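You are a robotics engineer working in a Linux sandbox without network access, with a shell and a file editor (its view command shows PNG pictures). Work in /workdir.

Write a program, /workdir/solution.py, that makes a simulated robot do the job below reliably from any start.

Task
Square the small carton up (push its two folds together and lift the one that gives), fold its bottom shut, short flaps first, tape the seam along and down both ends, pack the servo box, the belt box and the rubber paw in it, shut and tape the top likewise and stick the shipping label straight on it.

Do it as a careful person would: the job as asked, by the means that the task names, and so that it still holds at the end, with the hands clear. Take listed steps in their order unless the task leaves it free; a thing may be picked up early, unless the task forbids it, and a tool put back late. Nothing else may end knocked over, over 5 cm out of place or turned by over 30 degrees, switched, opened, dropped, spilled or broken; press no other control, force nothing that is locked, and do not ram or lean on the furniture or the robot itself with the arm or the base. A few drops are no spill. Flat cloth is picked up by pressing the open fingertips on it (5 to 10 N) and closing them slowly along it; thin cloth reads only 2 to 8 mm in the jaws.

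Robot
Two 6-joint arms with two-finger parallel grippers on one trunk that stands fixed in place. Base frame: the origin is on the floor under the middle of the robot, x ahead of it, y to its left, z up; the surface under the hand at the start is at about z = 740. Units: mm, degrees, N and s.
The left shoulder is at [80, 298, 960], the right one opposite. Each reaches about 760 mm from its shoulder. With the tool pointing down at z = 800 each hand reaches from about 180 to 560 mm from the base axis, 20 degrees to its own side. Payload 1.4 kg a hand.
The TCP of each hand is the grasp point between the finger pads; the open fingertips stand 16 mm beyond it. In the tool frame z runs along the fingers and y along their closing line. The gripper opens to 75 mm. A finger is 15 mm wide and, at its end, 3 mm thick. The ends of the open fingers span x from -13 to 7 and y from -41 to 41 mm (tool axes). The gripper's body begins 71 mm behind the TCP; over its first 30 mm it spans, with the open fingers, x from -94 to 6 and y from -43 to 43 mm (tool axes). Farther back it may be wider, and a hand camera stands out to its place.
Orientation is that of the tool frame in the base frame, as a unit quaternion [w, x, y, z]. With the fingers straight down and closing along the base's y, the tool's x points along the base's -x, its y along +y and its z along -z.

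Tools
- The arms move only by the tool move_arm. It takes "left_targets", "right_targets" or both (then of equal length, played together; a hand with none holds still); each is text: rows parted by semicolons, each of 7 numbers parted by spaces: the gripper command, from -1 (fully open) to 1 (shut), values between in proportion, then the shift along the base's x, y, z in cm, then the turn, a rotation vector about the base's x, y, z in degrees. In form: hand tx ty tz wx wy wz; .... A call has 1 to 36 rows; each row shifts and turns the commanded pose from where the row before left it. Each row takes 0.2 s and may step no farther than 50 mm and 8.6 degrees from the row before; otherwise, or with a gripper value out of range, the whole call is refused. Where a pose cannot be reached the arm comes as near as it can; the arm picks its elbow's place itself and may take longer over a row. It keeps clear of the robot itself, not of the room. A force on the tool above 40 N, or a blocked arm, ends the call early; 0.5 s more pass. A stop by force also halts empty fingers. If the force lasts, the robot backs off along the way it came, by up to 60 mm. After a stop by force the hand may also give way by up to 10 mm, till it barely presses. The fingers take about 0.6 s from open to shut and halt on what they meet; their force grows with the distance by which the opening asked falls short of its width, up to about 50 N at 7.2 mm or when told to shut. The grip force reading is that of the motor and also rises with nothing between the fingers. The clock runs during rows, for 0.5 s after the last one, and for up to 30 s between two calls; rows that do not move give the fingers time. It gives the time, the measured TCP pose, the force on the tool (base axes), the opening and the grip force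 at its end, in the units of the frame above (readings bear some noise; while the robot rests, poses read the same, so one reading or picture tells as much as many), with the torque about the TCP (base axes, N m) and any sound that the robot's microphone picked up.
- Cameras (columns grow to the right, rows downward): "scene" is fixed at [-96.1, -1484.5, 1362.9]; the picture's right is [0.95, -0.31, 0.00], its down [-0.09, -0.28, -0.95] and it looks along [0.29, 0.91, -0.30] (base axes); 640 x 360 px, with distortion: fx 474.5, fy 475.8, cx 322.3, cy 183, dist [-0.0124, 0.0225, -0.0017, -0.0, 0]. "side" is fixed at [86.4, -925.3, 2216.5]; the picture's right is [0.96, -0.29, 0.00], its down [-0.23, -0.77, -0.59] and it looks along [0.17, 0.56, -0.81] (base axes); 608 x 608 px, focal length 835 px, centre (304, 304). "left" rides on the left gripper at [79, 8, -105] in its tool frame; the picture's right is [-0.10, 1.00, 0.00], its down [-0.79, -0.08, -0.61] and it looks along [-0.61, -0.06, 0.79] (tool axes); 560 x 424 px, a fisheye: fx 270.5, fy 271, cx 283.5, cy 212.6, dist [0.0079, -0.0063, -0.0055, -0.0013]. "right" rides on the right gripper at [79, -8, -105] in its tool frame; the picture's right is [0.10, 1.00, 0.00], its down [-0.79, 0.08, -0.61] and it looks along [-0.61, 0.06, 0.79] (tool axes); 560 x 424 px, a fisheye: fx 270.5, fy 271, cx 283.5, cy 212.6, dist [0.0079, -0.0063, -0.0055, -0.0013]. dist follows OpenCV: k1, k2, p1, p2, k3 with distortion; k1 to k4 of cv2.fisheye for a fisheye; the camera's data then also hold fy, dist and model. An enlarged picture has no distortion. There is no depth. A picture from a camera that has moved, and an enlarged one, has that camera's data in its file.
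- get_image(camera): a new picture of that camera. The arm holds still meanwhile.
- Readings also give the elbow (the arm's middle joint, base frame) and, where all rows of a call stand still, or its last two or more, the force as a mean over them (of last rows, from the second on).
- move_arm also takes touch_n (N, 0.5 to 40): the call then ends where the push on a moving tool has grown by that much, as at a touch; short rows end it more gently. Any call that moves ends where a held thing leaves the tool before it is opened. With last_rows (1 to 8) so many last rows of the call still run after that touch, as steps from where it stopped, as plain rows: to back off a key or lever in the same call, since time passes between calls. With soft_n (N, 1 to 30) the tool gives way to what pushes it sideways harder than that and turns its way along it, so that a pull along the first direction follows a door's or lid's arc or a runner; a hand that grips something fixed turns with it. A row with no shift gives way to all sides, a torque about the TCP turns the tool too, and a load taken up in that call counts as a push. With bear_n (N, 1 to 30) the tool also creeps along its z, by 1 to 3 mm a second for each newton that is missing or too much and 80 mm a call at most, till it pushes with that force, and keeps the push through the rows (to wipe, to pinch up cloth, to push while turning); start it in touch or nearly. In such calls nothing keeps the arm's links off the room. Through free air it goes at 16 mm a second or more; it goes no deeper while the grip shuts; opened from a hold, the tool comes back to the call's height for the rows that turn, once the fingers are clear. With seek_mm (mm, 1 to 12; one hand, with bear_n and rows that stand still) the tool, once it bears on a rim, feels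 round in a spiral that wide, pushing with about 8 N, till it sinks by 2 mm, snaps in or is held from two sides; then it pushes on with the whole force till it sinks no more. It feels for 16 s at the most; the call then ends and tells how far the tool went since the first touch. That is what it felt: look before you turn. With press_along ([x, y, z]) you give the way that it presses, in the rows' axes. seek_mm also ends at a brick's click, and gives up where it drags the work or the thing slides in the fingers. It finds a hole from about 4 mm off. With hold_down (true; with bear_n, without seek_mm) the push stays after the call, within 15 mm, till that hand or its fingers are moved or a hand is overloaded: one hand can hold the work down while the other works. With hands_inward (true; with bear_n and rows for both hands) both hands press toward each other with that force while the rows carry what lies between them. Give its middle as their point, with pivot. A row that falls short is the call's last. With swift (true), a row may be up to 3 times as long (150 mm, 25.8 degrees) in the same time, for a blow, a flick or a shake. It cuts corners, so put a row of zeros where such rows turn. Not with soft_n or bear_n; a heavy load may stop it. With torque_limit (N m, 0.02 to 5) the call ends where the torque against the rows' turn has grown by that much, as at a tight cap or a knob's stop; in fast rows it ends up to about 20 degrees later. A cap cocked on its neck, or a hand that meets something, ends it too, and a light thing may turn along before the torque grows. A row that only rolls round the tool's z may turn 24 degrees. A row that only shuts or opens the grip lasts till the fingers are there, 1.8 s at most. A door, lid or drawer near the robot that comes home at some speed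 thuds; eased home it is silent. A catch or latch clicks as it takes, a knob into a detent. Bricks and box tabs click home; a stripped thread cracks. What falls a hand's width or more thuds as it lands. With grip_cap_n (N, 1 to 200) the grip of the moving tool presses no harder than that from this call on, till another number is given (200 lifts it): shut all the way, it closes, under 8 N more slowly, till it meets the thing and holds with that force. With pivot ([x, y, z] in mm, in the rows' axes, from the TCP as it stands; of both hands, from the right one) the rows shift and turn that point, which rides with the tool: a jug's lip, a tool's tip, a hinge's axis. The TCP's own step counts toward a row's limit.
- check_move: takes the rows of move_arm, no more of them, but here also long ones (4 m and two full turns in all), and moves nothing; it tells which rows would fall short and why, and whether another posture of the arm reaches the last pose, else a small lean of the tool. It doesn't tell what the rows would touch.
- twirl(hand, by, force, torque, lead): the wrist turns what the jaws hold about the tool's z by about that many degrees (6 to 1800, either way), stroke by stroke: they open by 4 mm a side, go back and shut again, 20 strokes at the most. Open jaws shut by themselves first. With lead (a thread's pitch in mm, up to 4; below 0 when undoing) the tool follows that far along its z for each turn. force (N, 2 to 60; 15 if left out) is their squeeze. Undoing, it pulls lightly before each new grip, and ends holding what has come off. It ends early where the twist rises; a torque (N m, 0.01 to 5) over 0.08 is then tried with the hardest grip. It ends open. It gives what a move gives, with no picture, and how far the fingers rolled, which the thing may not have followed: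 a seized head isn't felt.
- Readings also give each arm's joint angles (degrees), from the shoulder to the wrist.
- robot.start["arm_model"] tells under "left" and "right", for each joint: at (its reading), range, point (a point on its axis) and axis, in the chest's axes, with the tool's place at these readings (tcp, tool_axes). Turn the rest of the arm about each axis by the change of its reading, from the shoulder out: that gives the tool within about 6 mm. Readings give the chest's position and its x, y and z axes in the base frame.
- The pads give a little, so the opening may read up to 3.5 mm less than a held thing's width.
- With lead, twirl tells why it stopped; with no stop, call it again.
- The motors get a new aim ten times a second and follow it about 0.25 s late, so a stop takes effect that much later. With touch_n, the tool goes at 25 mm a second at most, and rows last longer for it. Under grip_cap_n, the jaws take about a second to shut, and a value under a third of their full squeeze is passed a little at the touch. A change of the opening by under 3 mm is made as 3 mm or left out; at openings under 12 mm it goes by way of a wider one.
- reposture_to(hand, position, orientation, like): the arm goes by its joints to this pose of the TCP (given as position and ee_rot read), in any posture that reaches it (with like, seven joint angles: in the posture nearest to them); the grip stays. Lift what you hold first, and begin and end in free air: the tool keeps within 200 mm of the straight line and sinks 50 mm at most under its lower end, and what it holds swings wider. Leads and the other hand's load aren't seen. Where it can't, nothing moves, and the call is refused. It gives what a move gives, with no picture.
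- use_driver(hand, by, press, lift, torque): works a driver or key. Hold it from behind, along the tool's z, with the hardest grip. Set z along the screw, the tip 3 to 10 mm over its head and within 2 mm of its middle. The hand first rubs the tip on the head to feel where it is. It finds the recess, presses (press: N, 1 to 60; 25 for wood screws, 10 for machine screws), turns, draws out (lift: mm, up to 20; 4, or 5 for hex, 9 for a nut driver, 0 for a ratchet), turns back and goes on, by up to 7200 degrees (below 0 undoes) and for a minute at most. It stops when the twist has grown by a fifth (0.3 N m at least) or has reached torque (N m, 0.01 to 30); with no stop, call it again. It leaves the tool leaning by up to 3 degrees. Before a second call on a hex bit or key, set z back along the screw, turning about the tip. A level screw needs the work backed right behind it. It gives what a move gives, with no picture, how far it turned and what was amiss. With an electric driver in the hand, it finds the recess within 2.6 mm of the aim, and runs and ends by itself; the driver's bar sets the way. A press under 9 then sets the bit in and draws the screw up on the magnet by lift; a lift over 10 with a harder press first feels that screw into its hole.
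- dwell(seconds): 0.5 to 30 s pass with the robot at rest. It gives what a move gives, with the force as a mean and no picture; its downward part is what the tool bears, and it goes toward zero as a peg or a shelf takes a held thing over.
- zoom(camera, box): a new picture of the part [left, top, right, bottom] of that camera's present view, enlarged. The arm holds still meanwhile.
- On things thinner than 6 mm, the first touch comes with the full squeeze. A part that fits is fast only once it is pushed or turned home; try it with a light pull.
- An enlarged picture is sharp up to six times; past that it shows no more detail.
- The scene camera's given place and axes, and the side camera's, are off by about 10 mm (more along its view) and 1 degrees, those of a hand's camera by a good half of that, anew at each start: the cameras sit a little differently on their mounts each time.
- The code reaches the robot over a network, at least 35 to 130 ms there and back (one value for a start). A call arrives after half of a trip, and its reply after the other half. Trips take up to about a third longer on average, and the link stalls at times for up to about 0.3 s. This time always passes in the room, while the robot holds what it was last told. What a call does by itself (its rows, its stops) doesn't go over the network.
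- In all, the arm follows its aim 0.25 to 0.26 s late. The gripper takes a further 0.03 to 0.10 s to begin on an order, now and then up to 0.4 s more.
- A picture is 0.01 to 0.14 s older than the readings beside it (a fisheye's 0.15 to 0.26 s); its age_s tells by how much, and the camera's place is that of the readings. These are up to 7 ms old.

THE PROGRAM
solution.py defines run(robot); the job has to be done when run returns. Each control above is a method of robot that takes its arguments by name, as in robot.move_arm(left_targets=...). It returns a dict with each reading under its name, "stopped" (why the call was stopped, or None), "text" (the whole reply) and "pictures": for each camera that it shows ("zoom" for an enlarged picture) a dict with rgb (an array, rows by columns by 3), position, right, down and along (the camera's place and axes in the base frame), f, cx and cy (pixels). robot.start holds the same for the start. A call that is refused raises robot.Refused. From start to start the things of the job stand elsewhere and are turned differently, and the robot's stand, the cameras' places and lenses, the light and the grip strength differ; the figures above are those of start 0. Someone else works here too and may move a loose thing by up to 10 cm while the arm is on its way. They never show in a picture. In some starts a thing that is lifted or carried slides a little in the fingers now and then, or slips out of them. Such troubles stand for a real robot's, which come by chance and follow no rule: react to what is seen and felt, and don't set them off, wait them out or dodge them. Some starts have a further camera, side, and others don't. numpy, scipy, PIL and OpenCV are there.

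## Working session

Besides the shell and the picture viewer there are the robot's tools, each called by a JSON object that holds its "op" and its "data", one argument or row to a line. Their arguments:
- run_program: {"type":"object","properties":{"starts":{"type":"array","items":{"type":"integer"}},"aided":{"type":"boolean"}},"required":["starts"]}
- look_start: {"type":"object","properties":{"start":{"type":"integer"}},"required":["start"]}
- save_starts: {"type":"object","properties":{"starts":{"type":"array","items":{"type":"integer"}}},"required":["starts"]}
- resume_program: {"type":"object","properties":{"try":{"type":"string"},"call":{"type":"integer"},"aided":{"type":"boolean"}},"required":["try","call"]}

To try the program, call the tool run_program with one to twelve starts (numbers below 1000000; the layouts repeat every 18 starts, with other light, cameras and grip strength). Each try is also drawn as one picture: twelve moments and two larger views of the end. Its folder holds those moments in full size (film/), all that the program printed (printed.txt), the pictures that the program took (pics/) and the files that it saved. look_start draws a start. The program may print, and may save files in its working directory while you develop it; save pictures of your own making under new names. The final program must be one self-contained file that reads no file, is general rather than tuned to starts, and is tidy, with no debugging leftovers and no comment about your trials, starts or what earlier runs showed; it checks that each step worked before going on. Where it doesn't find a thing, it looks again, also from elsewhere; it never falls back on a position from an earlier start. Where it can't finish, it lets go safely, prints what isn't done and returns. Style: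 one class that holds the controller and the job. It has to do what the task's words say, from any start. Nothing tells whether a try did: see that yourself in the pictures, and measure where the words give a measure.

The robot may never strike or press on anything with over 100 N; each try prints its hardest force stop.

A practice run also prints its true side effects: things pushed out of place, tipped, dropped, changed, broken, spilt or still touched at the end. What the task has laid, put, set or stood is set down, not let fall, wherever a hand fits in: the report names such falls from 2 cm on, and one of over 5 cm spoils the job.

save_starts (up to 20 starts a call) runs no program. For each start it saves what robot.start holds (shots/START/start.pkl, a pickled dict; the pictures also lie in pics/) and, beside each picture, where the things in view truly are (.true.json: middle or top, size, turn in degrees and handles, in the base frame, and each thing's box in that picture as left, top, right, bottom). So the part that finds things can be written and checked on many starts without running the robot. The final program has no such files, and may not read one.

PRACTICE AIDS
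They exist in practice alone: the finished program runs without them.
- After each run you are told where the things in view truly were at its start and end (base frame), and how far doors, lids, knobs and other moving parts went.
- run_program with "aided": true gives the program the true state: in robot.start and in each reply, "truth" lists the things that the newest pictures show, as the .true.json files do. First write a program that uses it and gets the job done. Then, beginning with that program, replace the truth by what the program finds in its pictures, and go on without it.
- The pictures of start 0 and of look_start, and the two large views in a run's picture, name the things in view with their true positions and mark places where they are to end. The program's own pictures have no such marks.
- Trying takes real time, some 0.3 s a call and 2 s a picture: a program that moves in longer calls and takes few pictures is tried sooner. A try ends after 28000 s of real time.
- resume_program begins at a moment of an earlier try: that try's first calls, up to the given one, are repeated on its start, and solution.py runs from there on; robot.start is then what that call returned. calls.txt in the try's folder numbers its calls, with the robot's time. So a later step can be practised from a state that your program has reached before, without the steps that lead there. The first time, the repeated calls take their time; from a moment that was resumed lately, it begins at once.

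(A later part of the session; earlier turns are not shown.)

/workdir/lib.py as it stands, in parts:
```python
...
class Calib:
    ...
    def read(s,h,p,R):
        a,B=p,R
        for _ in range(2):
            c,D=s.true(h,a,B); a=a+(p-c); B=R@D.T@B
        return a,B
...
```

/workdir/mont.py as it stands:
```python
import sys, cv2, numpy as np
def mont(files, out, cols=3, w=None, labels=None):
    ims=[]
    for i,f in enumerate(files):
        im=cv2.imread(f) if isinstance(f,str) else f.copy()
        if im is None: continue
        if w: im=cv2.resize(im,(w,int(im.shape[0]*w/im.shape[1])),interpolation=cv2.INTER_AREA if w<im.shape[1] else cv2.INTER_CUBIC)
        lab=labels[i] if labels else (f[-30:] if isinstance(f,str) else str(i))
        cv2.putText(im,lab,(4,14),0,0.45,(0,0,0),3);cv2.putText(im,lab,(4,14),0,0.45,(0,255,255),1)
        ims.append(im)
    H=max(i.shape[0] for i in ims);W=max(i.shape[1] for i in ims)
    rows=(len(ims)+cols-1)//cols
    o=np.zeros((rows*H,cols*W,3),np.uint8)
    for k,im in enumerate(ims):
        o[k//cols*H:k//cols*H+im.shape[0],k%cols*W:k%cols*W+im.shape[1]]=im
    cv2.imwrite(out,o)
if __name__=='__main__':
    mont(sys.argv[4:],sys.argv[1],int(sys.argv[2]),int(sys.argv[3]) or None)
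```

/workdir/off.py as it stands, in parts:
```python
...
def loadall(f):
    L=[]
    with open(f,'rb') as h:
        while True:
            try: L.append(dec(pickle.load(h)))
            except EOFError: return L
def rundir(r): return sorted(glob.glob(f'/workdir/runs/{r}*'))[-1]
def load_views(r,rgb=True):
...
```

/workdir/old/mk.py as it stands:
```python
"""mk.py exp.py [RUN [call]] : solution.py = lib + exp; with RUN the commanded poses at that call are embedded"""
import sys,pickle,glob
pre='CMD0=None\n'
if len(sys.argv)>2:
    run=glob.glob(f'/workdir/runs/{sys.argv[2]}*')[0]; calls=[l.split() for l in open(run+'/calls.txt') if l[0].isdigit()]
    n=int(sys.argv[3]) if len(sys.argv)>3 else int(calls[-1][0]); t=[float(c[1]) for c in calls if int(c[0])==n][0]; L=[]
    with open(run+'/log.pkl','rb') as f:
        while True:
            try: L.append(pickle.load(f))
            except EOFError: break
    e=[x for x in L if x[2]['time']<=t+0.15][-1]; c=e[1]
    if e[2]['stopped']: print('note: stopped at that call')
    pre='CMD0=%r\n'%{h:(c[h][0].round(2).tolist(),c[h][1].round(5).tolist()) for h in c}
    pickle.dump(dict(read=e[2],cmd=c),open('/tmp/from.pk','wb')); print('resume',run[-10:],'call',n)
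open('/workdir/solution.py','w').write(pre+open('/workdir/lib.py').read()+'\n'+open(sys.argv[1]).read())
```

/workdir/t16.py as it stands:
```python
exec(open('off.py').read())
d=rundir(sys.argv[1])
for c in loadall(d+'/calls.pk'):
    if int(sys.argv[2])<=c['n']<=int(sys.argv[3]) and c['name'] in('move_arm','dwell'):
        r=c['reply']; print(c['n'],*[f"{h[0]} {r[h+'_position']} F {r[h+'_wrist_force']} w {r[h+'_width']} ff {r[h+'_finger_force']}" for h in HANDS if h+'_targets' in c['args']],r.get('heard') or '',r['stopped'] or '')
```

```bash
cd /workdir && cat devx.py | head -120; cat mk.py; cat x4.py
```

```text
def true_numbers(T, c):
    """the carton's numbers from truth, for the posture that c claims"""
    t = T['small carton']; g = lambda k: T[k]['now'] if k in T else np.nan
    a = next((v for v in (g('left wall'), g('right wall'), 180 - g('back wall')) if not np.isnan(v)), 90); F = on_table(*t['centre'][:2], t['yaw'])
    if not c.shut: p = at(F, 76 * cosd(a), 0 if c.lying else 76.75 * sind(a), 0); fl = [g(f'{w} bottom flap') for w in ('left', 'right', 'front', 'back')]
    else: a = 180 - a; p = at(F, -76 * cosd(a), 0 if c.lying else -76.75 * sind(a), 0); fl = [g(f'{w} top flap') for w in ('left', 'right', 'back', 'front')]
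    return np.r_[p[:2], t['yaw'], a, fl]
def fmt(a): return ' '.join(f'{x:.0f}' for x in a)
class Dev(Base):
    def calibrate(s, views):
        points = super().calibrate(views); dump('survey.pk', dict(errors=s.errors, points=points, poses=[(v.n, v.p, v.R) for v in views])); return points
    def take_stock(s, *a):
        super().take_stock(*a); note('bench', s.bench, 'gun', s.gun, 'carton', fmt(s.carton[:3]))
    def fit_carton(s, views, *a, **k):
        before = s.carton; t = time.process_time(); score = super().fit_carton(views, *a, **k); n = carton_numbers(s.carton)
        dump('fits.pk', dict(views=[v.n for v in views], before=before, after=s.carton, score=score, truth=dict(s.robot.truth), tag=s.robot.tag, wood=s.wood))
        tr = f' true {fmt(true_numbers(s.robot.truth, s.carton))} z {s.robot.truth["small carton"]["centre"][2]:.0f}' if 'small carton' in s.robot.truth else ''
        note(s.robot.n, f'  carton {score:.2f} guess {fmt(carton_numbers(before))} fit {fmt(n)}{tr} {time.process_time() - t:.1f}s'); return score
    def fit_gun(s, views, *a):
        ok = super().fit_gun(views, *a); t = s.robot.truth.get('red tape gun'); note(s.robot.n, '  gun', ok, fmt(s.gun), t and (t['centre'], t['yaw'], t['tilt'])); return ok
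    def gun_in_hand(s, held):
        h = super().gun_in_hand(held); note(s.robot.n, '  in hand', h.p - held.p, rotvec(h.R @ held.R.T), h is held); return h
    def drive(s, *a, **k):
        try: m = super().drive(*a, **k)
        except BaseException as e:
            with open('moves.txt', 'a') as f: print(s.robot.n, 'FAILED', e, file=f)
            raise
        with open('moves.txt', 'a') as f:
            fr = sys._getframe(1); fr = fr.f_back if fr.f_code.co_name in ('settle', 'roll', 'swing') else fr
            print(s.robot.n, fr.f_code.co_name, *[f"| {h[0]} at {fmt(at(s.pose(h), *(k[h][-1] if isinstance(k[h], list) else k[h]).tip))} miss {fmt(m[h])} lag {fmt(s.lag[h])} F {fmt(s.reading[h + '_wrist_force'])} w {s.width(h):.1f}" for h in m], s.heard, file=f)
        return m
    def steps(s):
        def shown(i, name, step):
            def go():
                try: step()
                finally:
                    if OPT.get('shots', 1): s.shot(f's{s.index}')
            return go
        return [(n, shown(i, n, f)) for i, (n, f) in enumerate(super().steps())]
import sys
_Dev = Dev
class Dev(_Dev):
    def spot(s, view, thing, base, near, within):
        ok = super().spot(view, thing, base, near, within); t = s.robot.truth.get(thing.name.replace('label', 'shipping label')); g = s.sights.get(thing.name)
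        note(s.robot.n, '  spot', thing.name, ok, ok and f'{fmt(g.p)} {yaw_of(g):.1f} {g.size}', t and (t['centre'], t['yaw'], t['tilt'])); return ok
    def see_tape(s):
        super().see_tape(); note(s.robot.n, '  tape seen', s.carton.taped, s.sealed)
    def let_go(s):
        note(s.robot.n, '  TROUBLE', str(sys.exc_info()[1])[:150], [f.name for f in traceback.extract_tb(sys.exc_info()[2]) if f.name not in ('go', 'drive', 'play', '<lambda>', 'insist')][-3:]); super().let_go()
"""mk.py [final] [to=N] [from=RUN:STEP] [x=extra.py] [key=value] : builds solution.py"""
import sys,glob,base64,zlib,pickle,os
src=''.join(open(f).read() for f in sorted(glob.glob('/workdir/src/*.py')))
if 'final' not in sys.argv:
    O=dict(a.split('=',1) for a in sys.argv[1:] if '=' in a); O={k:int(v) if v.isdigit() else v for k,v in O.items()}
    if 'from' in O:
        r,k=O['from'].split(':'); run=glob.glob(f'/workdir/runs/{r}*')[0]; b=open(f'{run}/state_{k}.pk','rb').read(); O['state']=base64.b64encode(zlib.compress(b)).decode()
        print('resume',os.path.basename(run),'call',pickle.loads(b)['_n'],'t',pickle.loads(b)['reading']['time'])
    src+=f'\n\nOPT = {O!r}\n'+open('/workdir/dev.py').read()+open('/workdir/devx.py').read()+(open('/workdir/'+O['x']).read() if 'x' in O else '')
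    src+='''
def run(robot):
    d = Dev(robot)
    try: d.work()
    finally: d.index = getattr(d, 'end', 0); d.save('end'); note('end call', d.robot.n, 't', d.reading['time'], 'cpu', round(time.process_time()))
'''
open('/workdir/solution.py','w').write(src); compile(src,'solution.py','exec')
class Dev(Dev):
    def grip(s,h,o,**k):
        if s.robot.tag=='close': a=at(s.pose(h),*TIP); s.picture('left')
        w=super().grip(h,o,**k)
        if s.robot.tag=='close': s.picture('left'); note('closed',w,at(s.pose(h),*TIP)-a,s.reading['left_wrist_force']); s.shot('shut',target=s.sights['label'].p-40*X,w=30)
        return w
    def work(s):
        s.survey(); s.save('1'); s.robot.tag='label'
        places = [vec(560, 240), vec(600, 320), vec(540, 160)]
        s.see_thing(LABEL, FEEDER, places); s.see_thing(LABEL, FEEDER, places); frame=s.sights['label']; s.save('2')
        s.robot.tag='close'
        try: s.take_label()
        except RuntimeError as e: note(e)
        s.picture('left'); s.shot('up',target=frame.p-90*X+40*Z,w=45)
```

```bash
cd /workdir && python3 t16.py 067_start0 718 727 | cut -c1-180; python3 t16.py 068_start28 341 346 | cut -c1-180; grep -n "gun" runs/072_start29/notes.txt | sed -n 5,16p | cut -c1-120; python3 - <<'E'
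exec(open('off.py').read())
V={v.n:v for v in load_views('072_start29')}
print([n for n in V if n>300])
ims=[cv2.resize(V[n].rgb[...,::-1],None,fx=1,fy=1) for n in [n for n in V if n>300][:9]]
cv2.imwrite('v/a.png',np.vstack([np.hstack(ims[i:i+3]) for i in range(0,9,3)]))
E
```

```text
718 r [457.5, -593.8, 814.3] F [1.6, -2.0, -0.2] w 62.2 ff 0.3  
719 r [456.5, -592.6, 805.8] F [-3.5, 2.9, 0.8] w 62.2 ff 0.0  
720 r [454.8, -589.7, 802.6] F [0.1, -0.3, -0.3] w 62.2 ff 0.1  
721 r [456.3, -589.8, 800.9] F [1.8, -1.5, -0.4] w 62.2 ff 0.1  
722 r [458.0, -591.6, 771.1] F [-4.0, 3.5, 2.1] w 62.2 ff 0.1  
723 r [458.5, -591.9, 767.1] F [-0.4, -0.5, 0.9] w 62.2 ff 0.1  
724 r [457.1, -590.3, 763.4] F [0.3, -0.2, 1.0] w 62.2 ff 0.0  
725 r [457.8, -590.8, 763.3] F [0.8, -1.9, 2.7] w 21.8 ff 49.2  
726 r [464.8, -587.3, 891.4] F [0.0, 0.6, 0.3] w 0.0 ff 38.5  stopped in row 11 (right hand): the held thing left the tool; the commanded pose is now the measured one
727 l [366.9, -58.9, 867.4] F [-1.1, 1.4, 3.2] w 45.9 ff 0.1  
341 l [399.8, 17.0, 1019.2] F [-2.7, 1.0, -1.9] w 0.0 ff 42.8  
342 l [359.4, 359.5, 957.2] F [1.4, 0.3, 1.3] w 0.0 ff 42.6  
343 r [256.7, 62.5, 1116.6] F [0.5, -2.2, -6.6] w 21.7 ff 59.4  
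344 r [496.2, -481.8, 1018.1] F [-2.3, 1.4, -4.0] w 21.7 ff 59.2  
345 r [433.3, -561.2, 971.4] F [-1.4, 2.2, -0.1] w 0.0 ff 44.6 thud stopped in row 6 (right hand): the held thing left the tool; the commanded pose is now the measured one
346 l [358.9, 359.3, 957.0] F [-0.3, -1.0, -0.1] w 16.0 ff 0.0  
8:61   gun True 326 -598 15 ([348.0, -588.0, 769.0], 16.0, 0)
37:303   gun True 326 -599 15 ([348.0, -588.0, 769.0], 16.0, 0)
39:314   gun False 326 -599 15 ([347.0, -586.0, 878.0], 16.0, 1)
40:316   gun False 326 -599 15 ([347.0, -586.0, 878.0], 16.0, 1)
41:318   gun False 326 -599 15 ([347.0, -586.0, 878.0], 16.0, 1)
42:326   gun True 591 -347 -215 ([609.0, -334.0, 801.0], 151.0, 90)
46:330   TROUBLE the tape gun lies out of reach ['shift_gun']
47:334   gun True 619 -351 -220 ([609.0, -334.0, 801.0], 151.0, 90)
48:334   TROUBLE the tape gun lies out of reach ['shift_gun']
49:338   gun True 618 -348 -220 ([609.0, -334.0, 801.0], 151.0, 90)
50:338   TROUBLE the tape gun lies out of reach ['shift_gun']
51:342   gun True 617 -352 -219 ([609.0, -334.0, 801.0], 151.0, 90)
[301, 303, 314, 316, 318, 320, 322, 324, 326, 329, 330, 334, 338, 342, 346, 350, 354, 356, 358, 360, 362, 364, 366, 369]
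```

View /workdir/v/a.png

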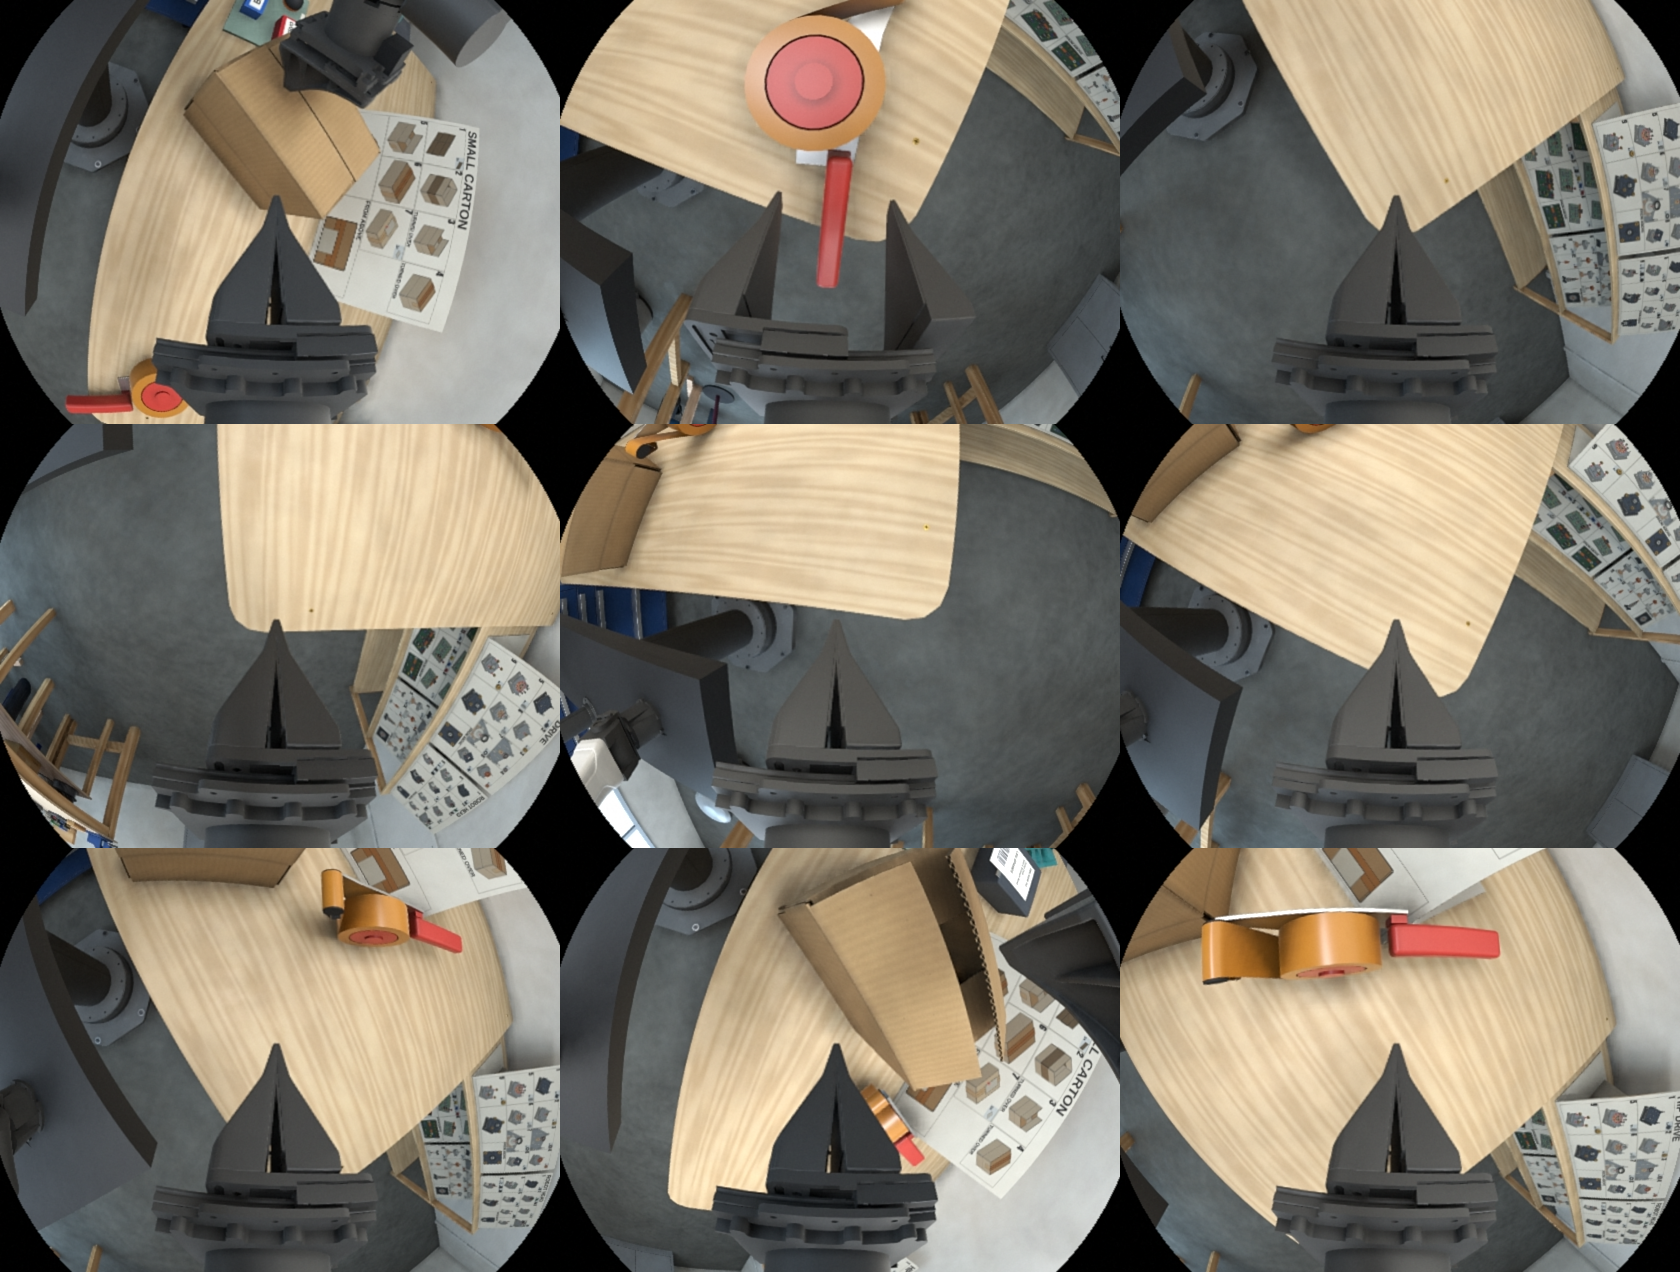

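```bash
cd /workdir && python3 - <<'E'
exec(open('off.py').read())
for r,n in (('067_start0',726),('068_start28',345),('072_start18',750),('072_start22',498),('072_start22',783),('072_start29',309)):
    C={c['n']:c for c in loadall(rundir(r)+'/calls.pk')}
    c=C[n]; k=[k for k in c['args'] if 'targets' in k][0]; rows=c['args'][k].split(';')
    print(r,n,len(rows),'dt',round(c['reply']['time']-C[n-1]['reply']['time'],2),c['reply']['stopped'][:40],c['reply'].get('heard'))
E
sed -n '/def take_item/,$p' src/f_job.py
```

```text
067_start0 726 11 dt 3.3 stopped in row 11 (right hand): the held None
068_start28 345 16 dt 1.7 stopped in row 6 (right hand): the held  thud
072_start18 750 11 dt 3.3 stopped in row 11 (right hand): the held None
072_start22 498 10 dt 3.5 stopped in row 8 (left hand): the held t None
072_start22 783 16 dt 2.6 stopped in row 8 (right hand): the held  thud
072_start29 309 36 dt 8.5 stopped in row 36 (right hand): the held thud
    def take_item(self, thing):
        """Grip a thing across its width, after a last look from close by. Returns the frame in which it lay."""
        berth, expected = BERTHS[thing.name], self.sights[thing.name]

        def turned_like(yaw):
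            sight = self.sights[thing.name]
            return Pose(sight.p, spin(Z, yaw + (thing is not PAW) * wrap(yaw_of(sight) - yaw, 180)))

        def margin(frame):
            return min(margin_of('left', self.item_aim(frame, berth, height)) for height in (0, 110))
        frame = max(map(turned_like, range(0, 360, 20)), key=margin)
        self.opening['left'] = thing.size[1] + 26
        self.travel(left=self.item_aim(frame, berth, 110))
        self.settle(4, turn_gain=0.7, left=self.item_aim(frame, berth, 90))
        if not self.spot(self.picture('left'), thing, BOARD, expected.p, 25):
            raise RuntimeError(f'the {thing.name} is no longer where it was')
        frame = turned_like(yaw_of(frame))
        self.settle(turn_gain=0.7, left=self.item_aim(frame, berth, 42))
        self.settle(step=10, left=self.item_aim(frame, berth, 0))
        if np.abs(self.grip('left', SHUT, grip_cap_n=22) + 1.5 - vec(*thing.size[1:])).min() > 6:
            raise RuntimeError(f'the {thing.name} is not in the jaws')
        spheres = local(self.item_aim(frame, berth, 0), at(frame, vec(-1, 0, 1) * (expected.size[0] / 2 - 20), 0, 16))
        self.carries('left', np.c_[spheres, np.full(3, 28)],
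                     lambda: self.set_down([self.item_aim(frame, berth, height) for height in (110, 40, 0)]))
        self.drive(12, gain=0, left=[self.item_aim(frame, berth, height) for height in (10, 110)])

    def set_down(self, aims):
        """Lower what the left hand holds through these aims, let go of it at the last, and come up the same way."""
        self.travel(left=aims[0])
        self.settle(3, turn_gain=0.7, left=aims[0])
        for aim in aims[1:-1]:
            self.drive(gain=0.7, left=aim)
        self.drive(8, gain=0, left=aims[-1])
        self.carries('left', ())
        self.grip('left', self.width('left') + 13, grip_cap_n=200)
        self.drive(gain=0, left=aims[-2::-1])

    def is_packed(self, thing):
        return (np.abs(local(square_frame(self.carton), self.sights[thing.name].p)[:2]) < (LENGTH / 2, WIDTH / 2)).all()

    def pack(self, thing):
        def put_in():
            berth, frame = BERTHS[thing.name], square_frame(self.carton)
            self.take_item(thing)
            self.set_down(self.berth_way(berth))
            self.sights[thing.name] = Sight(at(frame, berth.x, berth.y, 0), frame.R, thing.size)

        def look():
            self.see_thing(thing, BOARD, [vec(390, 250), vec(*self.carton[:2]), vec(420, 120), vec(430, 360), vec(340, 200)])
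        self.travel(right=HOME)
        look()
        self.insist(lambda: self.is_packed(thing), put_in, look, tries=5)

    def pack_all(self):
        for thing in (SERVO, BELT, PAW):
            self.pack(thing)
            self.see_carton()

    # --------------------------------------------------------------------------------------------------- the label

    def label_aim(self, frame, x, z, pitch=30):
        return Aim(at(frame, x, 0, z), frame.R @ axes(mix(X, -Z, pitch), Y) @ spin(Y, self.slant))

    def label_place(self):
        frame = square_frame(self.carton)
        return Pose(at(frame, 0, LABEL_Y, top_of(self.carton)), frame.R)

    def choose_slant(self, frame):
        """Choose how slantwise to take the label, so that the arm keeps off its limits and off the carton."""
        merits = {}
        for self.slant in range(-35, 21, 5):
            aims = [self.label_aim(frame, x, z) for x, z in ((-133, 95), (-75, 0), (-43, 0))]
            q, margins = zip(*[inverse('left', Pose(aim.p - aim.R @ TIP, aim.R)) for aim in aims])
            room = box_gap(carton_box(self.carton), *self.spheres('left', np.array(q))).min()
            merits[self.slant] = min(*margins, 10) + min(room, 30) / 2 - abs(self.slant) / 8
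        self.slant = max(merits, key=merits.get)

    def take_label(self):
        """Pinch the end of the label that stands out over the feeder, and peel the label off."""
        frame = self.sights[LABEL.name]
        self.opening['left'] = 30
        self.choose_slant(frame)
        self.travel(left=self.label_aim(frame, -110, 85, 35))
        self.settle(3, turn_gain=0.7, left=self.label_aim(frame, -95, 25))
        frame = self.label_on_feeder(frame)
        if frame is None:
            raise RuntimeError('the label is no longer where it was')
        self.settle(1.5, turn_gain=0.7, left=self.label_aim(frame, -75, 0))
        self.settle(1.5, 8, 0.7, left=self.label_aim(frame, -43, 0))
        self.grip('left', SHUT)
        self.drive(6, gain=0, left=[self.label_aim(frame, x, z) for x, z in ((-47, 14), (-93, 45), (-133, 95))])
        if self.label_on_feeder(frame):
            raise RuntimeError('the label has stayed on the feeder')
        hanging = at(frame, *vec([25, -18, -12], [25, 18, -12], [62, -18, -46], [62, 18, -46]).T)
        self.carries('left', np.c_[local(self.label_aim(frame, 0, 0), hanging) + TIP, np.full(4, 26)], self.lay_label)

    def lay_label(self):
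        """Lay the label down from its hanging end on, press it on with the right hand, and rub it down."""
        place = self.label_place()
        R = axes(way(place, -0.3, 0.45, -1), -place.R[:, 0])

        def finger(x, y, z, force=0):
            return Aim(at(place, x, y, z), R, force=-force * Z)
        self.opening['right'] = SHUT
        self.travel(left=self.label_aim(place, -17, 105), right=finger(100, -20, 75))
        self.settle(1.5, turn_gain=0.8, left=self.label_aim(place, -17, 85))
        self.drive(8, turn_gain=0.5, left=self.label_aim(place, -17, 70))
        for angle in (36, 28, 18, 10, 4):
            self.drive(6, gain=0.4, left=self.label_aim(place, 57 - 99.5 * cosd(angle), 99.5 * sind(angle), min(30, 20 + angle / 2)))
        for x, z, force in ((25, 25, 0), (18, 8, 0), (18, 0, 6)):
            self.drive(gain=0.4 * (force == 0), right=finger(x, 0, z, force))
        self.carries('left', ())
        self.sights[LABEL.name] = Sight(*place, LABEL.size)
        self.grip('left', 11)
        self.drive(6, gain=0, left=[self.label_aim(place, x, z, 22) for x, z in ((-62, 12), (-92, 37), (-110, 90))])
        self.travel(left=self.holding_aim(60))
        self.hold_flap()
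        self.drive(12, gain=0, right=[finger(x, y, 0, 5) for x, y in
                                      ((-50, 0), (50, 0), (50, 27), (-50, 27), (-50, -27), (50, -27))])
        self.withdraw(*HANDS, back=0, up=70)

    def stick_label(self):
        def is_on():
            return norm(self.sights[LABEL.name].p - self.label_place().p) < 45

        def stick():
            self.turn_to(self.bench, WORK_YAW - 6, 6)
            self.take_label()
            self.lay_label()

        def look():
            self.see_carton()
            place = self.label_place().p
            if not (is_on() and any(self.spot(self.look('left', place, bearing, 75, 300), LABEL, place[2], place, 80)
                                    for bearing in (130, 200, 70))):
                self.see_thing(LABEL, FEEDER, places)
        places = [vec(560, 240), vec(600, 320), vec(540, 160)]
        self.see_thing(LABEL, FEEDER, places)
        self.see_thing(LABEL, FEEDER, places)
        self.insist(is_on, stick, look, tries=4)
        skew = wrap(yaw_of(self.sights[LABEL.name]) - yaw_of(self.label_place()), 180)
        if abs(skew) > 6:
            raise RuntimeError(f'it sticks {abs(skew):.0f} degrees askew')

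    # ----------------------------------------------------------------------------------------------------- the job

    def steps(self):
        def shut(end):
            return [(f'turn the carton to shut its {end}', lambda: self.turn_to(self.bench, WORK_YAW, 6)),
                    (f'fold the short flaps of the {end}', self.fold_short_flaps),
                    (f'fold the long flaps of the {end}', self.fold_long_flaps),
                    (f'tape the {end}', self.tape)]
        return [('survey the table', self.survey), ('lay the tape gun ready', self.park_gun),
                ('lay the flat carton out', self.lay_out), ('square the carton up', self.square_up),
                ('stand it on its top', self.stand_up), *shut('bottom'),
                ('tip the carton over', lambda: self.insist(lambda: self.carton.lying, self.tip_over)),
                ('stand it on its bottom', self.stand_up), ('turn it for packing', lambda: self.turn_to(self.dock, PACK_YAW, 5)),
                ('pack the servo box, the belt box and the rubber paw', self.pack_all), *shut('top'),
                ('put the tape gun back', self.return_gun), ('stick the label on', self.stick_label)]

    def work(self):
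        steps = self.steps()
        for number, (name, step) in enumerate(steps):
            try:
                step()
            except (RuntimeError, self.robot.Refused) as trouble:
                print(f'Could not {name}: {trouble}. Not done: {"; ".join(name for name, _ in steps[number:])}.')
                self.let_go()
                return
        print('The carton is packed, taped and labelled.')


def run(robot):
    Packer(robot).work()
```

```bash
cd /workdir && sed -n 1,157p src/c_shapes.py; grep -n "^def " src/b_math.py | tr '\n' ' ' | cut -c1-1500
```

```text
# ------------------------------------------------------------------------------------------ shapes in pictures

def tint_of(rgb):
    """Log brightness, log red over green and log green over blue: the last two hardly change in shadow."""
    red, green, blue = np.moveaxis(np.log(cv2.GaussianBlur(rgb.astype(np.float32), (0, 0), 0.9) + 10), -1, 0)
    return stack((red + green + blue) / 3, red - green, green - blue).astype(np.float32)


def ramp(value, low, high):
    """From -1 at `low` to 1 at `high`, and no farther."""
    return np.clip(2 * (value - low) / (high - low) - 1, -1, 1)


def warmth(tint):
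    return tint[..., 1] + tint[..., 2]


def rosiness(tint):
    return tint[..., 1] - tint[..., 2]


def looks_card(tint):
    """These tests tell from -1 to 1 how well a tint, less the table's own, fits a material."""
    return np.minimum(ramp(warmth(tint), -0.05, 0.15), ramp(rosiness(tint), 0.4, 0.2))


def looks_brown(tint):
    return np.minimum(ramp(warmth(tint), -0.3, -0.12), ramp(np.abs(rosiness(tint)), 0.45, 0.25))


def looks_red(tint):
    return ramp(rosiness(tint), 0.3, 0.7)


def blueness(tint):
    return -tint[..., 2]


def blackness(tint):
    return -tint[..., 0] - 3 * np.maximum(np.abs(rosiness(tint) - 0.05) - 0.15, 0)


def whiteness(tint):
    return tint[..., 0] - np.maximum(warmth(tint) + 0.25, 0)


def edge_maps(view):
    """For eight directions across an edge, how clear such an edge is at each pixel, from 0 to 1."""
    du, dv = (cv2.Sobel(view.tint * np.float32([1, 3, 3]), -1, *order) for order in ((1, 0), (0, 1)))
    uu, uv, vv = dot(du, du), dot(du, dv), dot(dv, dv)
    total = uu + vv + 1e-9
    peak = cv2.dilate(total, np.ones((3, 3))) + 5 * np.median(total[view.clear > 0])
    strength = np.where(view.clear > 0, total / peak, 0)
    return [(strength * ((uu * cosd(a) ** 2 + uv * sind(2 * a) + vv * sind(a) ** 2) / total) ** 3).astype(np.float32)
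            for a in np.arange(8) * 22.5]


def blurred_edges(views, blur):
    """Each view's edge maps, blurred and set one below the other. They are kept with the view."""
    for view in views:
        if 0 not in view.edges:
            view.edges[0] = edge_maps(view)
        if blur not in view.edges:
            view.edges[blur] = np.vstack([cv2.GaussianBlur(edges, (0, 0), blur) for edges in view.edges[0]])
    return [view.edges[blur] for view in views]


def outline(solids):
    """Samples along the edges of one set of solids: their part, and their place and direction in its half axes."""
    samples = []
    for part, (halves, is_round) in enumerate(zip(solids.halves, solids.round)):
        size = 2 * norm(halves.T)
        if is_round:
            angles = np.linspace(0, 360, int(size[0] / 3), endpoint=False)
            samples.append((part, heading(angles) + Z, heading(angles + 90)))
            continue
        for axis in np.flatnonzero(size > 8):
            count = int(size[axis] / 14) + 2
            places = grid((2 * np.arange(count) + 1) / count - 1, (-1, 1), (-1, 1))
            samples.append((part, np.roll(places, axis, 1), np.eye(3)[axis] + 0 * places))
    parts, places, directions = zip(*samples)
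    return np.repeat(parts, list(map(len, places))), np.vstack(places), np.vstack(directions)


def spots(solids, parts, places):
    """The points that lie at these places in these parts."""
    weights = np.zeros((len(parts), len(solids.round), 4))
    weights[np.arange(len(parts)), parts] = np.c_[places, np.ones(len(parts))]
    frames = np.concatenate([np.swapaxes(solids.halves, -1, -2), solids.centres[..., None, :]], -2)
    return weights.reshape(len(parts), -1) @ frames.reshape(*frames.shape[:-3], -1, 3)


def unhidden(solids, points, eye):
    """Which points none of the solids hides from the eye."""
    into = np.linalg.inv(solids.halves * np.where(solids.round[:, None], (0.8, 0.8, 1), 1)[:, None])
    start = ((points + 0.5 * unit(eye - points)) - solids.centres[:, None]) @ into.transpose(0, 2, 1)
    along = (eye - points) @ into.transpose(0, 2, 1) + 1e-9
    middle, half = -start / along, np.abs(0.999 / along)
    return ~(np.maximum((middle - half).max(-1), 0) < (middle + half).min(-1)).any(0)


def edge_score(views, maps, shape, about):
    """A function that tells for guesses near `about` how well the shape's edges lie on edges in the views.

    Also returns on how many samples it is based.
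    """
    solids = shape(about)
    parts, places, directions = outline(solids)
    points = spots(solids, parts, places)
    onward = points + unit(np.einsum('nij,nj->ni', solids.halves[parts], directions))
    shown = []
    for view, image in zip(views, maps):
        uv = project(view, points)
        seen = unhidden(solids, points, view.p) & (sample(view.clear, uv) > 0)
        du, dv = (project(view, onward) - uv)[seen].T
        rows = np.round(atand(du, -dv) / 22.5) % 8 * len(view.clear)
        shown.append((view, image, seen, stack(0, rows)))
    count = max(10, sum(seen.sum() for _, _, seen, _ in shown))

    def score(guesses):
        everywhere = spots(shape(guesses), parts, places)
        total = sum(sample(image, np.clip(project(view, everywhere[..., seen, :]), 0, np.flip(view.clear.shape) - 1)
                           + shift).sum(-1) for view, image, seen, shift in shown if seen.any())
        return (total + np.zeros(guesses.shape[:-1])) / count
    return score, count


def colour_score(views, images, shape, about):
    """A function that tells for guesses how well the shape's parts lie on its colour in the views."""
    halves = shape(about).halves
    inner = np.array([[0.7, 0.7, 0.7], [-0.7, -0.7, 0.7], [0.7, -0.7, -0.7], [-0.7, 0.7, -0.7], [0, 0, 0]])
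    parts, places = np.repeat(np.arange(len(halves)), len(inner)), np.tile(inner, (len(halves), 1))

    def score(guesses):
        points = spots(shape(guesses), parts, places)
        return np.mean([sample(image, project(view, points)).mean(-1) for view, image in zip(views, images)], 0)
    return score


def placed(solids, origin, R):
    centres, halves, is_round = solids
    return Solids(origin[..., None, :] + centres @ np.swapaxes(R, -1, -2), R[..., None, :, :] @ halves, np.array(is_round))


def blocks(*parts):
    """Upright solids from rows of middle, size and roundness."""
    return Solids(np.array([part[0] for part in parts], float), np.array([np.diag(part[1]) / 2 for part in parts]),
                  np.array([part[2] for part in parts]))


def standing(solids):
    """The shape of a rigid thing as a function of its x, y, yaw and, if given, its height above the table."""
    return lambda guess: placed(solids, stack(guess[..., 0], guess[..., 1], TABLE + guess[..., 3:].sum(-1)),
                                spin(Z, guess[..., 2]))


4:def vec(*values): 8:def stack(*parts): 13:def norm(v): 17:def unit(v): 21:def dot(a, b): 25:def sind(angle): 29:def cosd(angle): 33:def atand(y, x): 37:def wrap(angle, period=360): 41:def heading(angle): 45:def mix(a, b, angle): 50:def spin(axis, angle): 54:def turned(rotation_vector): 58:def rotvec(R): 62:def axes(z, x): 69:def jaw_axes(z, closing, camera_side): 75:def on_table(x, y, yaw): 79:def at(frame, x, y, z): 83:def way(frame, x, y, z): 87:def local(frame, points): 91:def yaw_of(frame): 95:def grid(*ranges): 100:def box_gap(box, centres, radii): 108:def forward(hand, q): 128:def inverse(hand, pose): 148:def margin_of(hand, aim): 152:def shifted(hand, pose, change): 160:def droop(tool, places, directions): 167:def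 loaded(hand, pose, point, force, moment): 174:def rows_text(opening, rows): 180:def arm_spheres(hand, q, opening, load=()): 198:def distort(lens, angle): 203:def pixels(lens, points): 210:def bearings(lens, uv): 219:def project(view, points): 223:def on_level(view, uv, height): 229:def sample(image, uv): 237:def feature_tracks(views): 276:def sum_by(index, values, count): 282:def triangulate(eyes, rays, point_of, count): 
```

```bash
cd /workdir && grep -n "self\.gun\b\|self\.park\b\|gun_home\|CARRY_GRIPS\|gun_grip" src/*.py | cut -c1-60 | wc -l; sed -n 1,196p src/b_math.py | grep -v '^$' | sed -n 30,150p; cat off.py; cat sub.py
```

```text
31
def rotvec(R):
    return Rotation.from_matrix(R).as_rotvec(degrees=True)
def axes(z, x):
    """The orientation with this z axis whose x axis is nearest to x."""
    z = unit(z)
    x = unit(x - z * dot(x, z)[..., None])
    return stack(x, np.cross(z, x), z)
def jaw_axes(z, closing, camera_side):
    """The tool orientation with its fingers along z, closing along that line, the camera toward that side."""
    x = np.cross(closing, z)
    return axes(z, x if x @ camera_side > 0 else -x)
def on_table(x, y, yaw):
    return Pose(vec(x, y, TABLE), spin(Z, yaw))
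def at(frame, x, y, z):
    return frame.p + stack(x, y, z) @ frame.R.T
def way(frame, x, y, z):
    return frame.R @ vec(x, y, z)
def local(frame, points):
    return (points - frame.p) @ frame.R
def yaw_of(frame):
    return atand(frame.R[1, 0], frame.R[0, 0])
def grid(*ranges):
    """All combinations of the given values, one in each row."""
    return stack(*np.meshgrid(*ranges, indexing='ij')).reshape(-1, len(ranges))
def box_gap(box, centres, radii):
    """How far the nearest of some spheres is from a box."""
    beyond = np.abs(local(box, centres)) - box.half
    return (norm(np.maximum(beyond, 0)) + np.minimum(beyond.max(-1), 0) - radii).min(-1)
# -------------------------------------------------------------------------------------------------- kinematics
def forward(hand, q):
    """The tool's pose and each joint's place and axis at the joint angles q, for one posture or many."""
    side = SIDE[hand]
    turn, shoulder, elbow, pitch, swing, roll = np.moveaxis(np.asarray(q, float), -1, 0)
    out, across = heading(side * turn), heading(side * turn + 90)
    first = SHOULDER[hand] + 0 * out
    second = first + SHOULDER_LINK * out
    third = second + UPPER_ARM * mix(Z, out, shoulder)
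    fourth = third + FOREARM * mix(Z, out, shoulder + elbow - ELBOW_BEND)
    last_link = mix(Z, out, shoulder + elbow + pitch)
    wrist = fourth + WRIST_LINK * last_link
    hinge = np.cross(across, last_link)
    z = mix(last_link, across, side * (90 - swing))
    x = mix(hinge, np.cross(z, hinge), side * roll)
    R = stack(x, np.cross(z, x), z)
    places = np.stack([first, second, third, fourth, wrist, wrist], -2)
    directions = np.stack([side * Z + 0 * out, across, across, across, side * hinge, side * z], -2)
    return Pose(wrist + R @ WRIST_TO_TCP, R), places, directions
def inverse(hand, pose):
    """The joint angles for one tool pose or many, and the degrees that are left to the nearest limit."""
    side = SIDE[hand]
    x, z = pose.R[..., 0], pose.R[..., 2]
    wrist = pose.p - pose.R @ WRIST_TO_TCP - SHOULDER[hand]
    turn = atand(wrist[..., 1], wrist[..., 0])
    out, across = heading(turn), heading(turn + 90)
    slope = atand(dot(z, out), z[..., 2]) % 360
    last_link = mix(Z, out, slope)
    span = wrist - WRIST_LINK * last_link - SHOULDER_LINK * out
    cosine = (dot(span, span) - UPPER_ARM ** 2 - FOREARM ** 2) / (2 * UPPER_ARM * FOREARM)
    bend = np.degrees(np.arccos(np.clip(cosine, -1, 1)))
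    shoulder = atand(dot(span, out), span[..., 2]) - atand(FOREARM * sind(bend), UPPER_ARM + FOREARM * cosd(bend))
    hinge = np.cross(across, last_link)
    q = stack(side * turn, shoulder, bend + ELBOW_BEND, slope - shoulder - bend - ELBOW_BEND,
              90 - side * atand(dot(z, across), dot(z, last_link)), side * atand(dot(np.cross(hinge, x), z), dot(hinge, x)))
    margin = np.minimum(q - JOINT_RANGE[:, 0], JOINT_RANGE[:, 1] - q).min(-1)
    return q, margin - 500 * np.maximum(cosine - 1, 0)
def margin_of(hand, aim):
    return inverse(hand, Pose(aim.p - aim.R @ aim.tip, aim.R))[1]
def shifted(hand, pose, change):
    """The pose that results when the joints turn by change(tool pose, joint places, joint axes)."""
    q = inverse(hand, pose)[0]
    before, places, directions = forward(hand, q)
    after = forward(hand, q + change(before, places, directions))[0]
    return Pose(pose.p + after.p - before.p, after.R @ before.R.T @ pose.R)
def droop(tool, places, directions):
    """The degrees by which each joint gives under the arm's own weight, unseen by its motor."""
    centres = [places[1:3].mean(0), places[2:4].mean(0), places[3], places[4], at(tool, -44, 0, -100)]
    moments = np.cross(np.array(centres) - places[:, None], -9.81e-3 * Z)
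    return PLAY * dot(np.triu(np.tile([1.0, 1.0, 0.4, 0.35, 0.8], (6, 1)), -1), dot(moments, directions[:, None]))
def loaded(hand, pose, point, force, moment):
    """The pose to command so that the soft arm, standing at `pose`, exerts a force at `point` and a moment."""
    def wind_up(_, places, directions):
        return np.degrees(dot(directions, np.cross(point - places, force) / 1000 + moment) / STIFFNESS)
    return shifted(hand, pose, wind_up)
def rows_text(opening, rows):
    """Rows of shifts in mm and turns in degrees, as the robot takes them."""
    return '; '.join(' '.join(f'{value:.4f}' for value in (1 - 2 * opening / OPEN, *row[:3] / 10, *row[3:]))
                     for row in rows)
def arm_spheres(hand, q, opening, load=()):
    """Centres and radii of spheres that cover an arm, its hand and the load's spheres (in tool axes)."""
    tool, places, directions = forward(hand, q)
    fingers = [(x, side * (opening / 2 + y), z, r) for side in (-1, 1) for x, y, z, r in
               ((1, 2, 10, 7), (-3, 4, -5, 11), (-7, 8, -25, 16), (-8, 14, -50, 17), (-38, 10, -50, 17))]
    body = [(x, y, -84, 22) for x in (-74, -44, -14) for y in (-30, 0, 30)]
    rest = [(-44, 0, -122, 34), (15, 0, -112, 12), (48, 0, -112, 12), (84, -8 * SIDE[hand], -112, 19)]
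    held = np.array(fingers + body + rest + list(load), float)
    centres = [tool.p[..., None, :] + held[:, :3] @ np.swapaxes(tool.R, -1, -2)]
    for joint, count in ((1, 6), (2, 7), (3, 3)):
        share = np.linspace(0, 1, count)[:, None]
        centres.append((1 - share) * places[..., [joint], :] + share * places[..., [joint + 1], :])
    centres.append(places[..., [4], :] - 45 * SIDE[hand] * directions[..., [4], :])
    return np.concatenate(centres, -2), np.r_[held[:, 3], np.full(17, 38.0)]
# ----------------------------------------------------------------------------------------------------- cameras
"""offline helpers: exec(open('off.py').read())"""
import glob,pickle,json,time,sys,os
SRC=''.join(open(f).read() for f in sorted(glob.glob('/workdir/src/*.py'))); OPT={'dry':1}
exec(compile(SRC,'src','exec')); exec(open('/workdir/dev.py').read()); exec(open('/workdir/devx.py').read())
from mont import mont
def loadall(f):
    L=[]
    with open(f,'rb') as h:
        while True:
            try: L.append(dec(pickle.load(h)))
            except EOFError: return L
def rundir(r): return sorted(glob.glob(f'/workdir/runs/{r}*'))[-1]
def load_views(r,rgb=True):
    d=rundir(r); out=[]; cal={}
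    if os.path.exists(d+'/survey.pk'): cal={n:(p,R) for n,p,R in loadall(d+'/survey.pk')[0]['poses']}
    for o in loadall(d+'/views.pk'):
        v=SimpleNamespace(**o['view']); v.n=o['n']; v.edges={}; v.tag=o['tag']; v.guess=o['carton']; v.truth={t['name'].replace('small carton ',''):t for t in o['truth']}; v.run=os.path.basename(d)
        v.file=d+'/pics/'+PICS(d)[len(out)]
        if rgb: v.rgb=cv2.imread(v.file)[:,:,::-1].copy(); v.clear=cv2.imdecode(v.clear,0); v.tint=tint_of(v.rgb)
        if v.n in cal: v.p,v.R=cal[v.n]
        out.append(v)
    return out
_P={}
def PICS(d):
    if d not in _P: _P[d]=sorted((f for f in os.listdir(d+'/pics') if f.endswith(('left.png','right.png')) and not f.startswith('000')),key=lambda f:int(f.split('_')[0]))
    return _P[d]
def truths(views):
    T={}
    for v in views: T.update(v.truth)
    return T
def masked(v):
    im=v.rgb[:,:,::-1].copy(); cv2.drawContours(im,cv2.findContours(v.clear,cv2.RETR_LIST,cv2.CHAIN_APPROX_SIMPLE)[0],-1,(255,0,255),1); return im
def draw(v,solids,im=None,c=(0,255,0),k=2):
    if im is None: im=cv2.resize(v.rgb[:,:,::-1],None,fx=k,fy=k,interpolation=cv2.INTER_CUBIC)
    parts,places,_=outline(solids); P=spots(solids,parts,places); P=P[unhidden(solids,P,v.p)]
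    for u in project(v,P): cv2.circle(im,tuple(np.round((u+0.5)*k-0.5).astype(int).tolist()),1,c,-1)
    return im
def crop(v,im,solids,k=2,m=40):
    u=project(v,solids.centres)*k; c=(u.min(0)+u.max(0))/2; w=np.ptp(u,axis=0).max()/2+m*k
    return cv2.getRectSubPix(im,(int(2*w),int(2*w)),(float(c[0]),float(c[1])))
def blank():
    P=Packer.__new__(Packer); P.random=np.random.default_rng(0); P.wood={}; P.last_seen=None; return P
def sub(f,a,b,n=1):
    f='/workdir/'+f; s=open(f).read(); assert s.count(a)>=1,(f,a); assert n==0 or s.count(a)==1,('many',f,a); open(f,'w').write(s.replace(a,b))
def between(f,a,b,new):
    f='/workdir/'+f; s=open(f).read(); i=s.index(a); j=s.index(b,i+1) if b else len(s); open(f,'w').write(s[:i]+new+s[j:])
```

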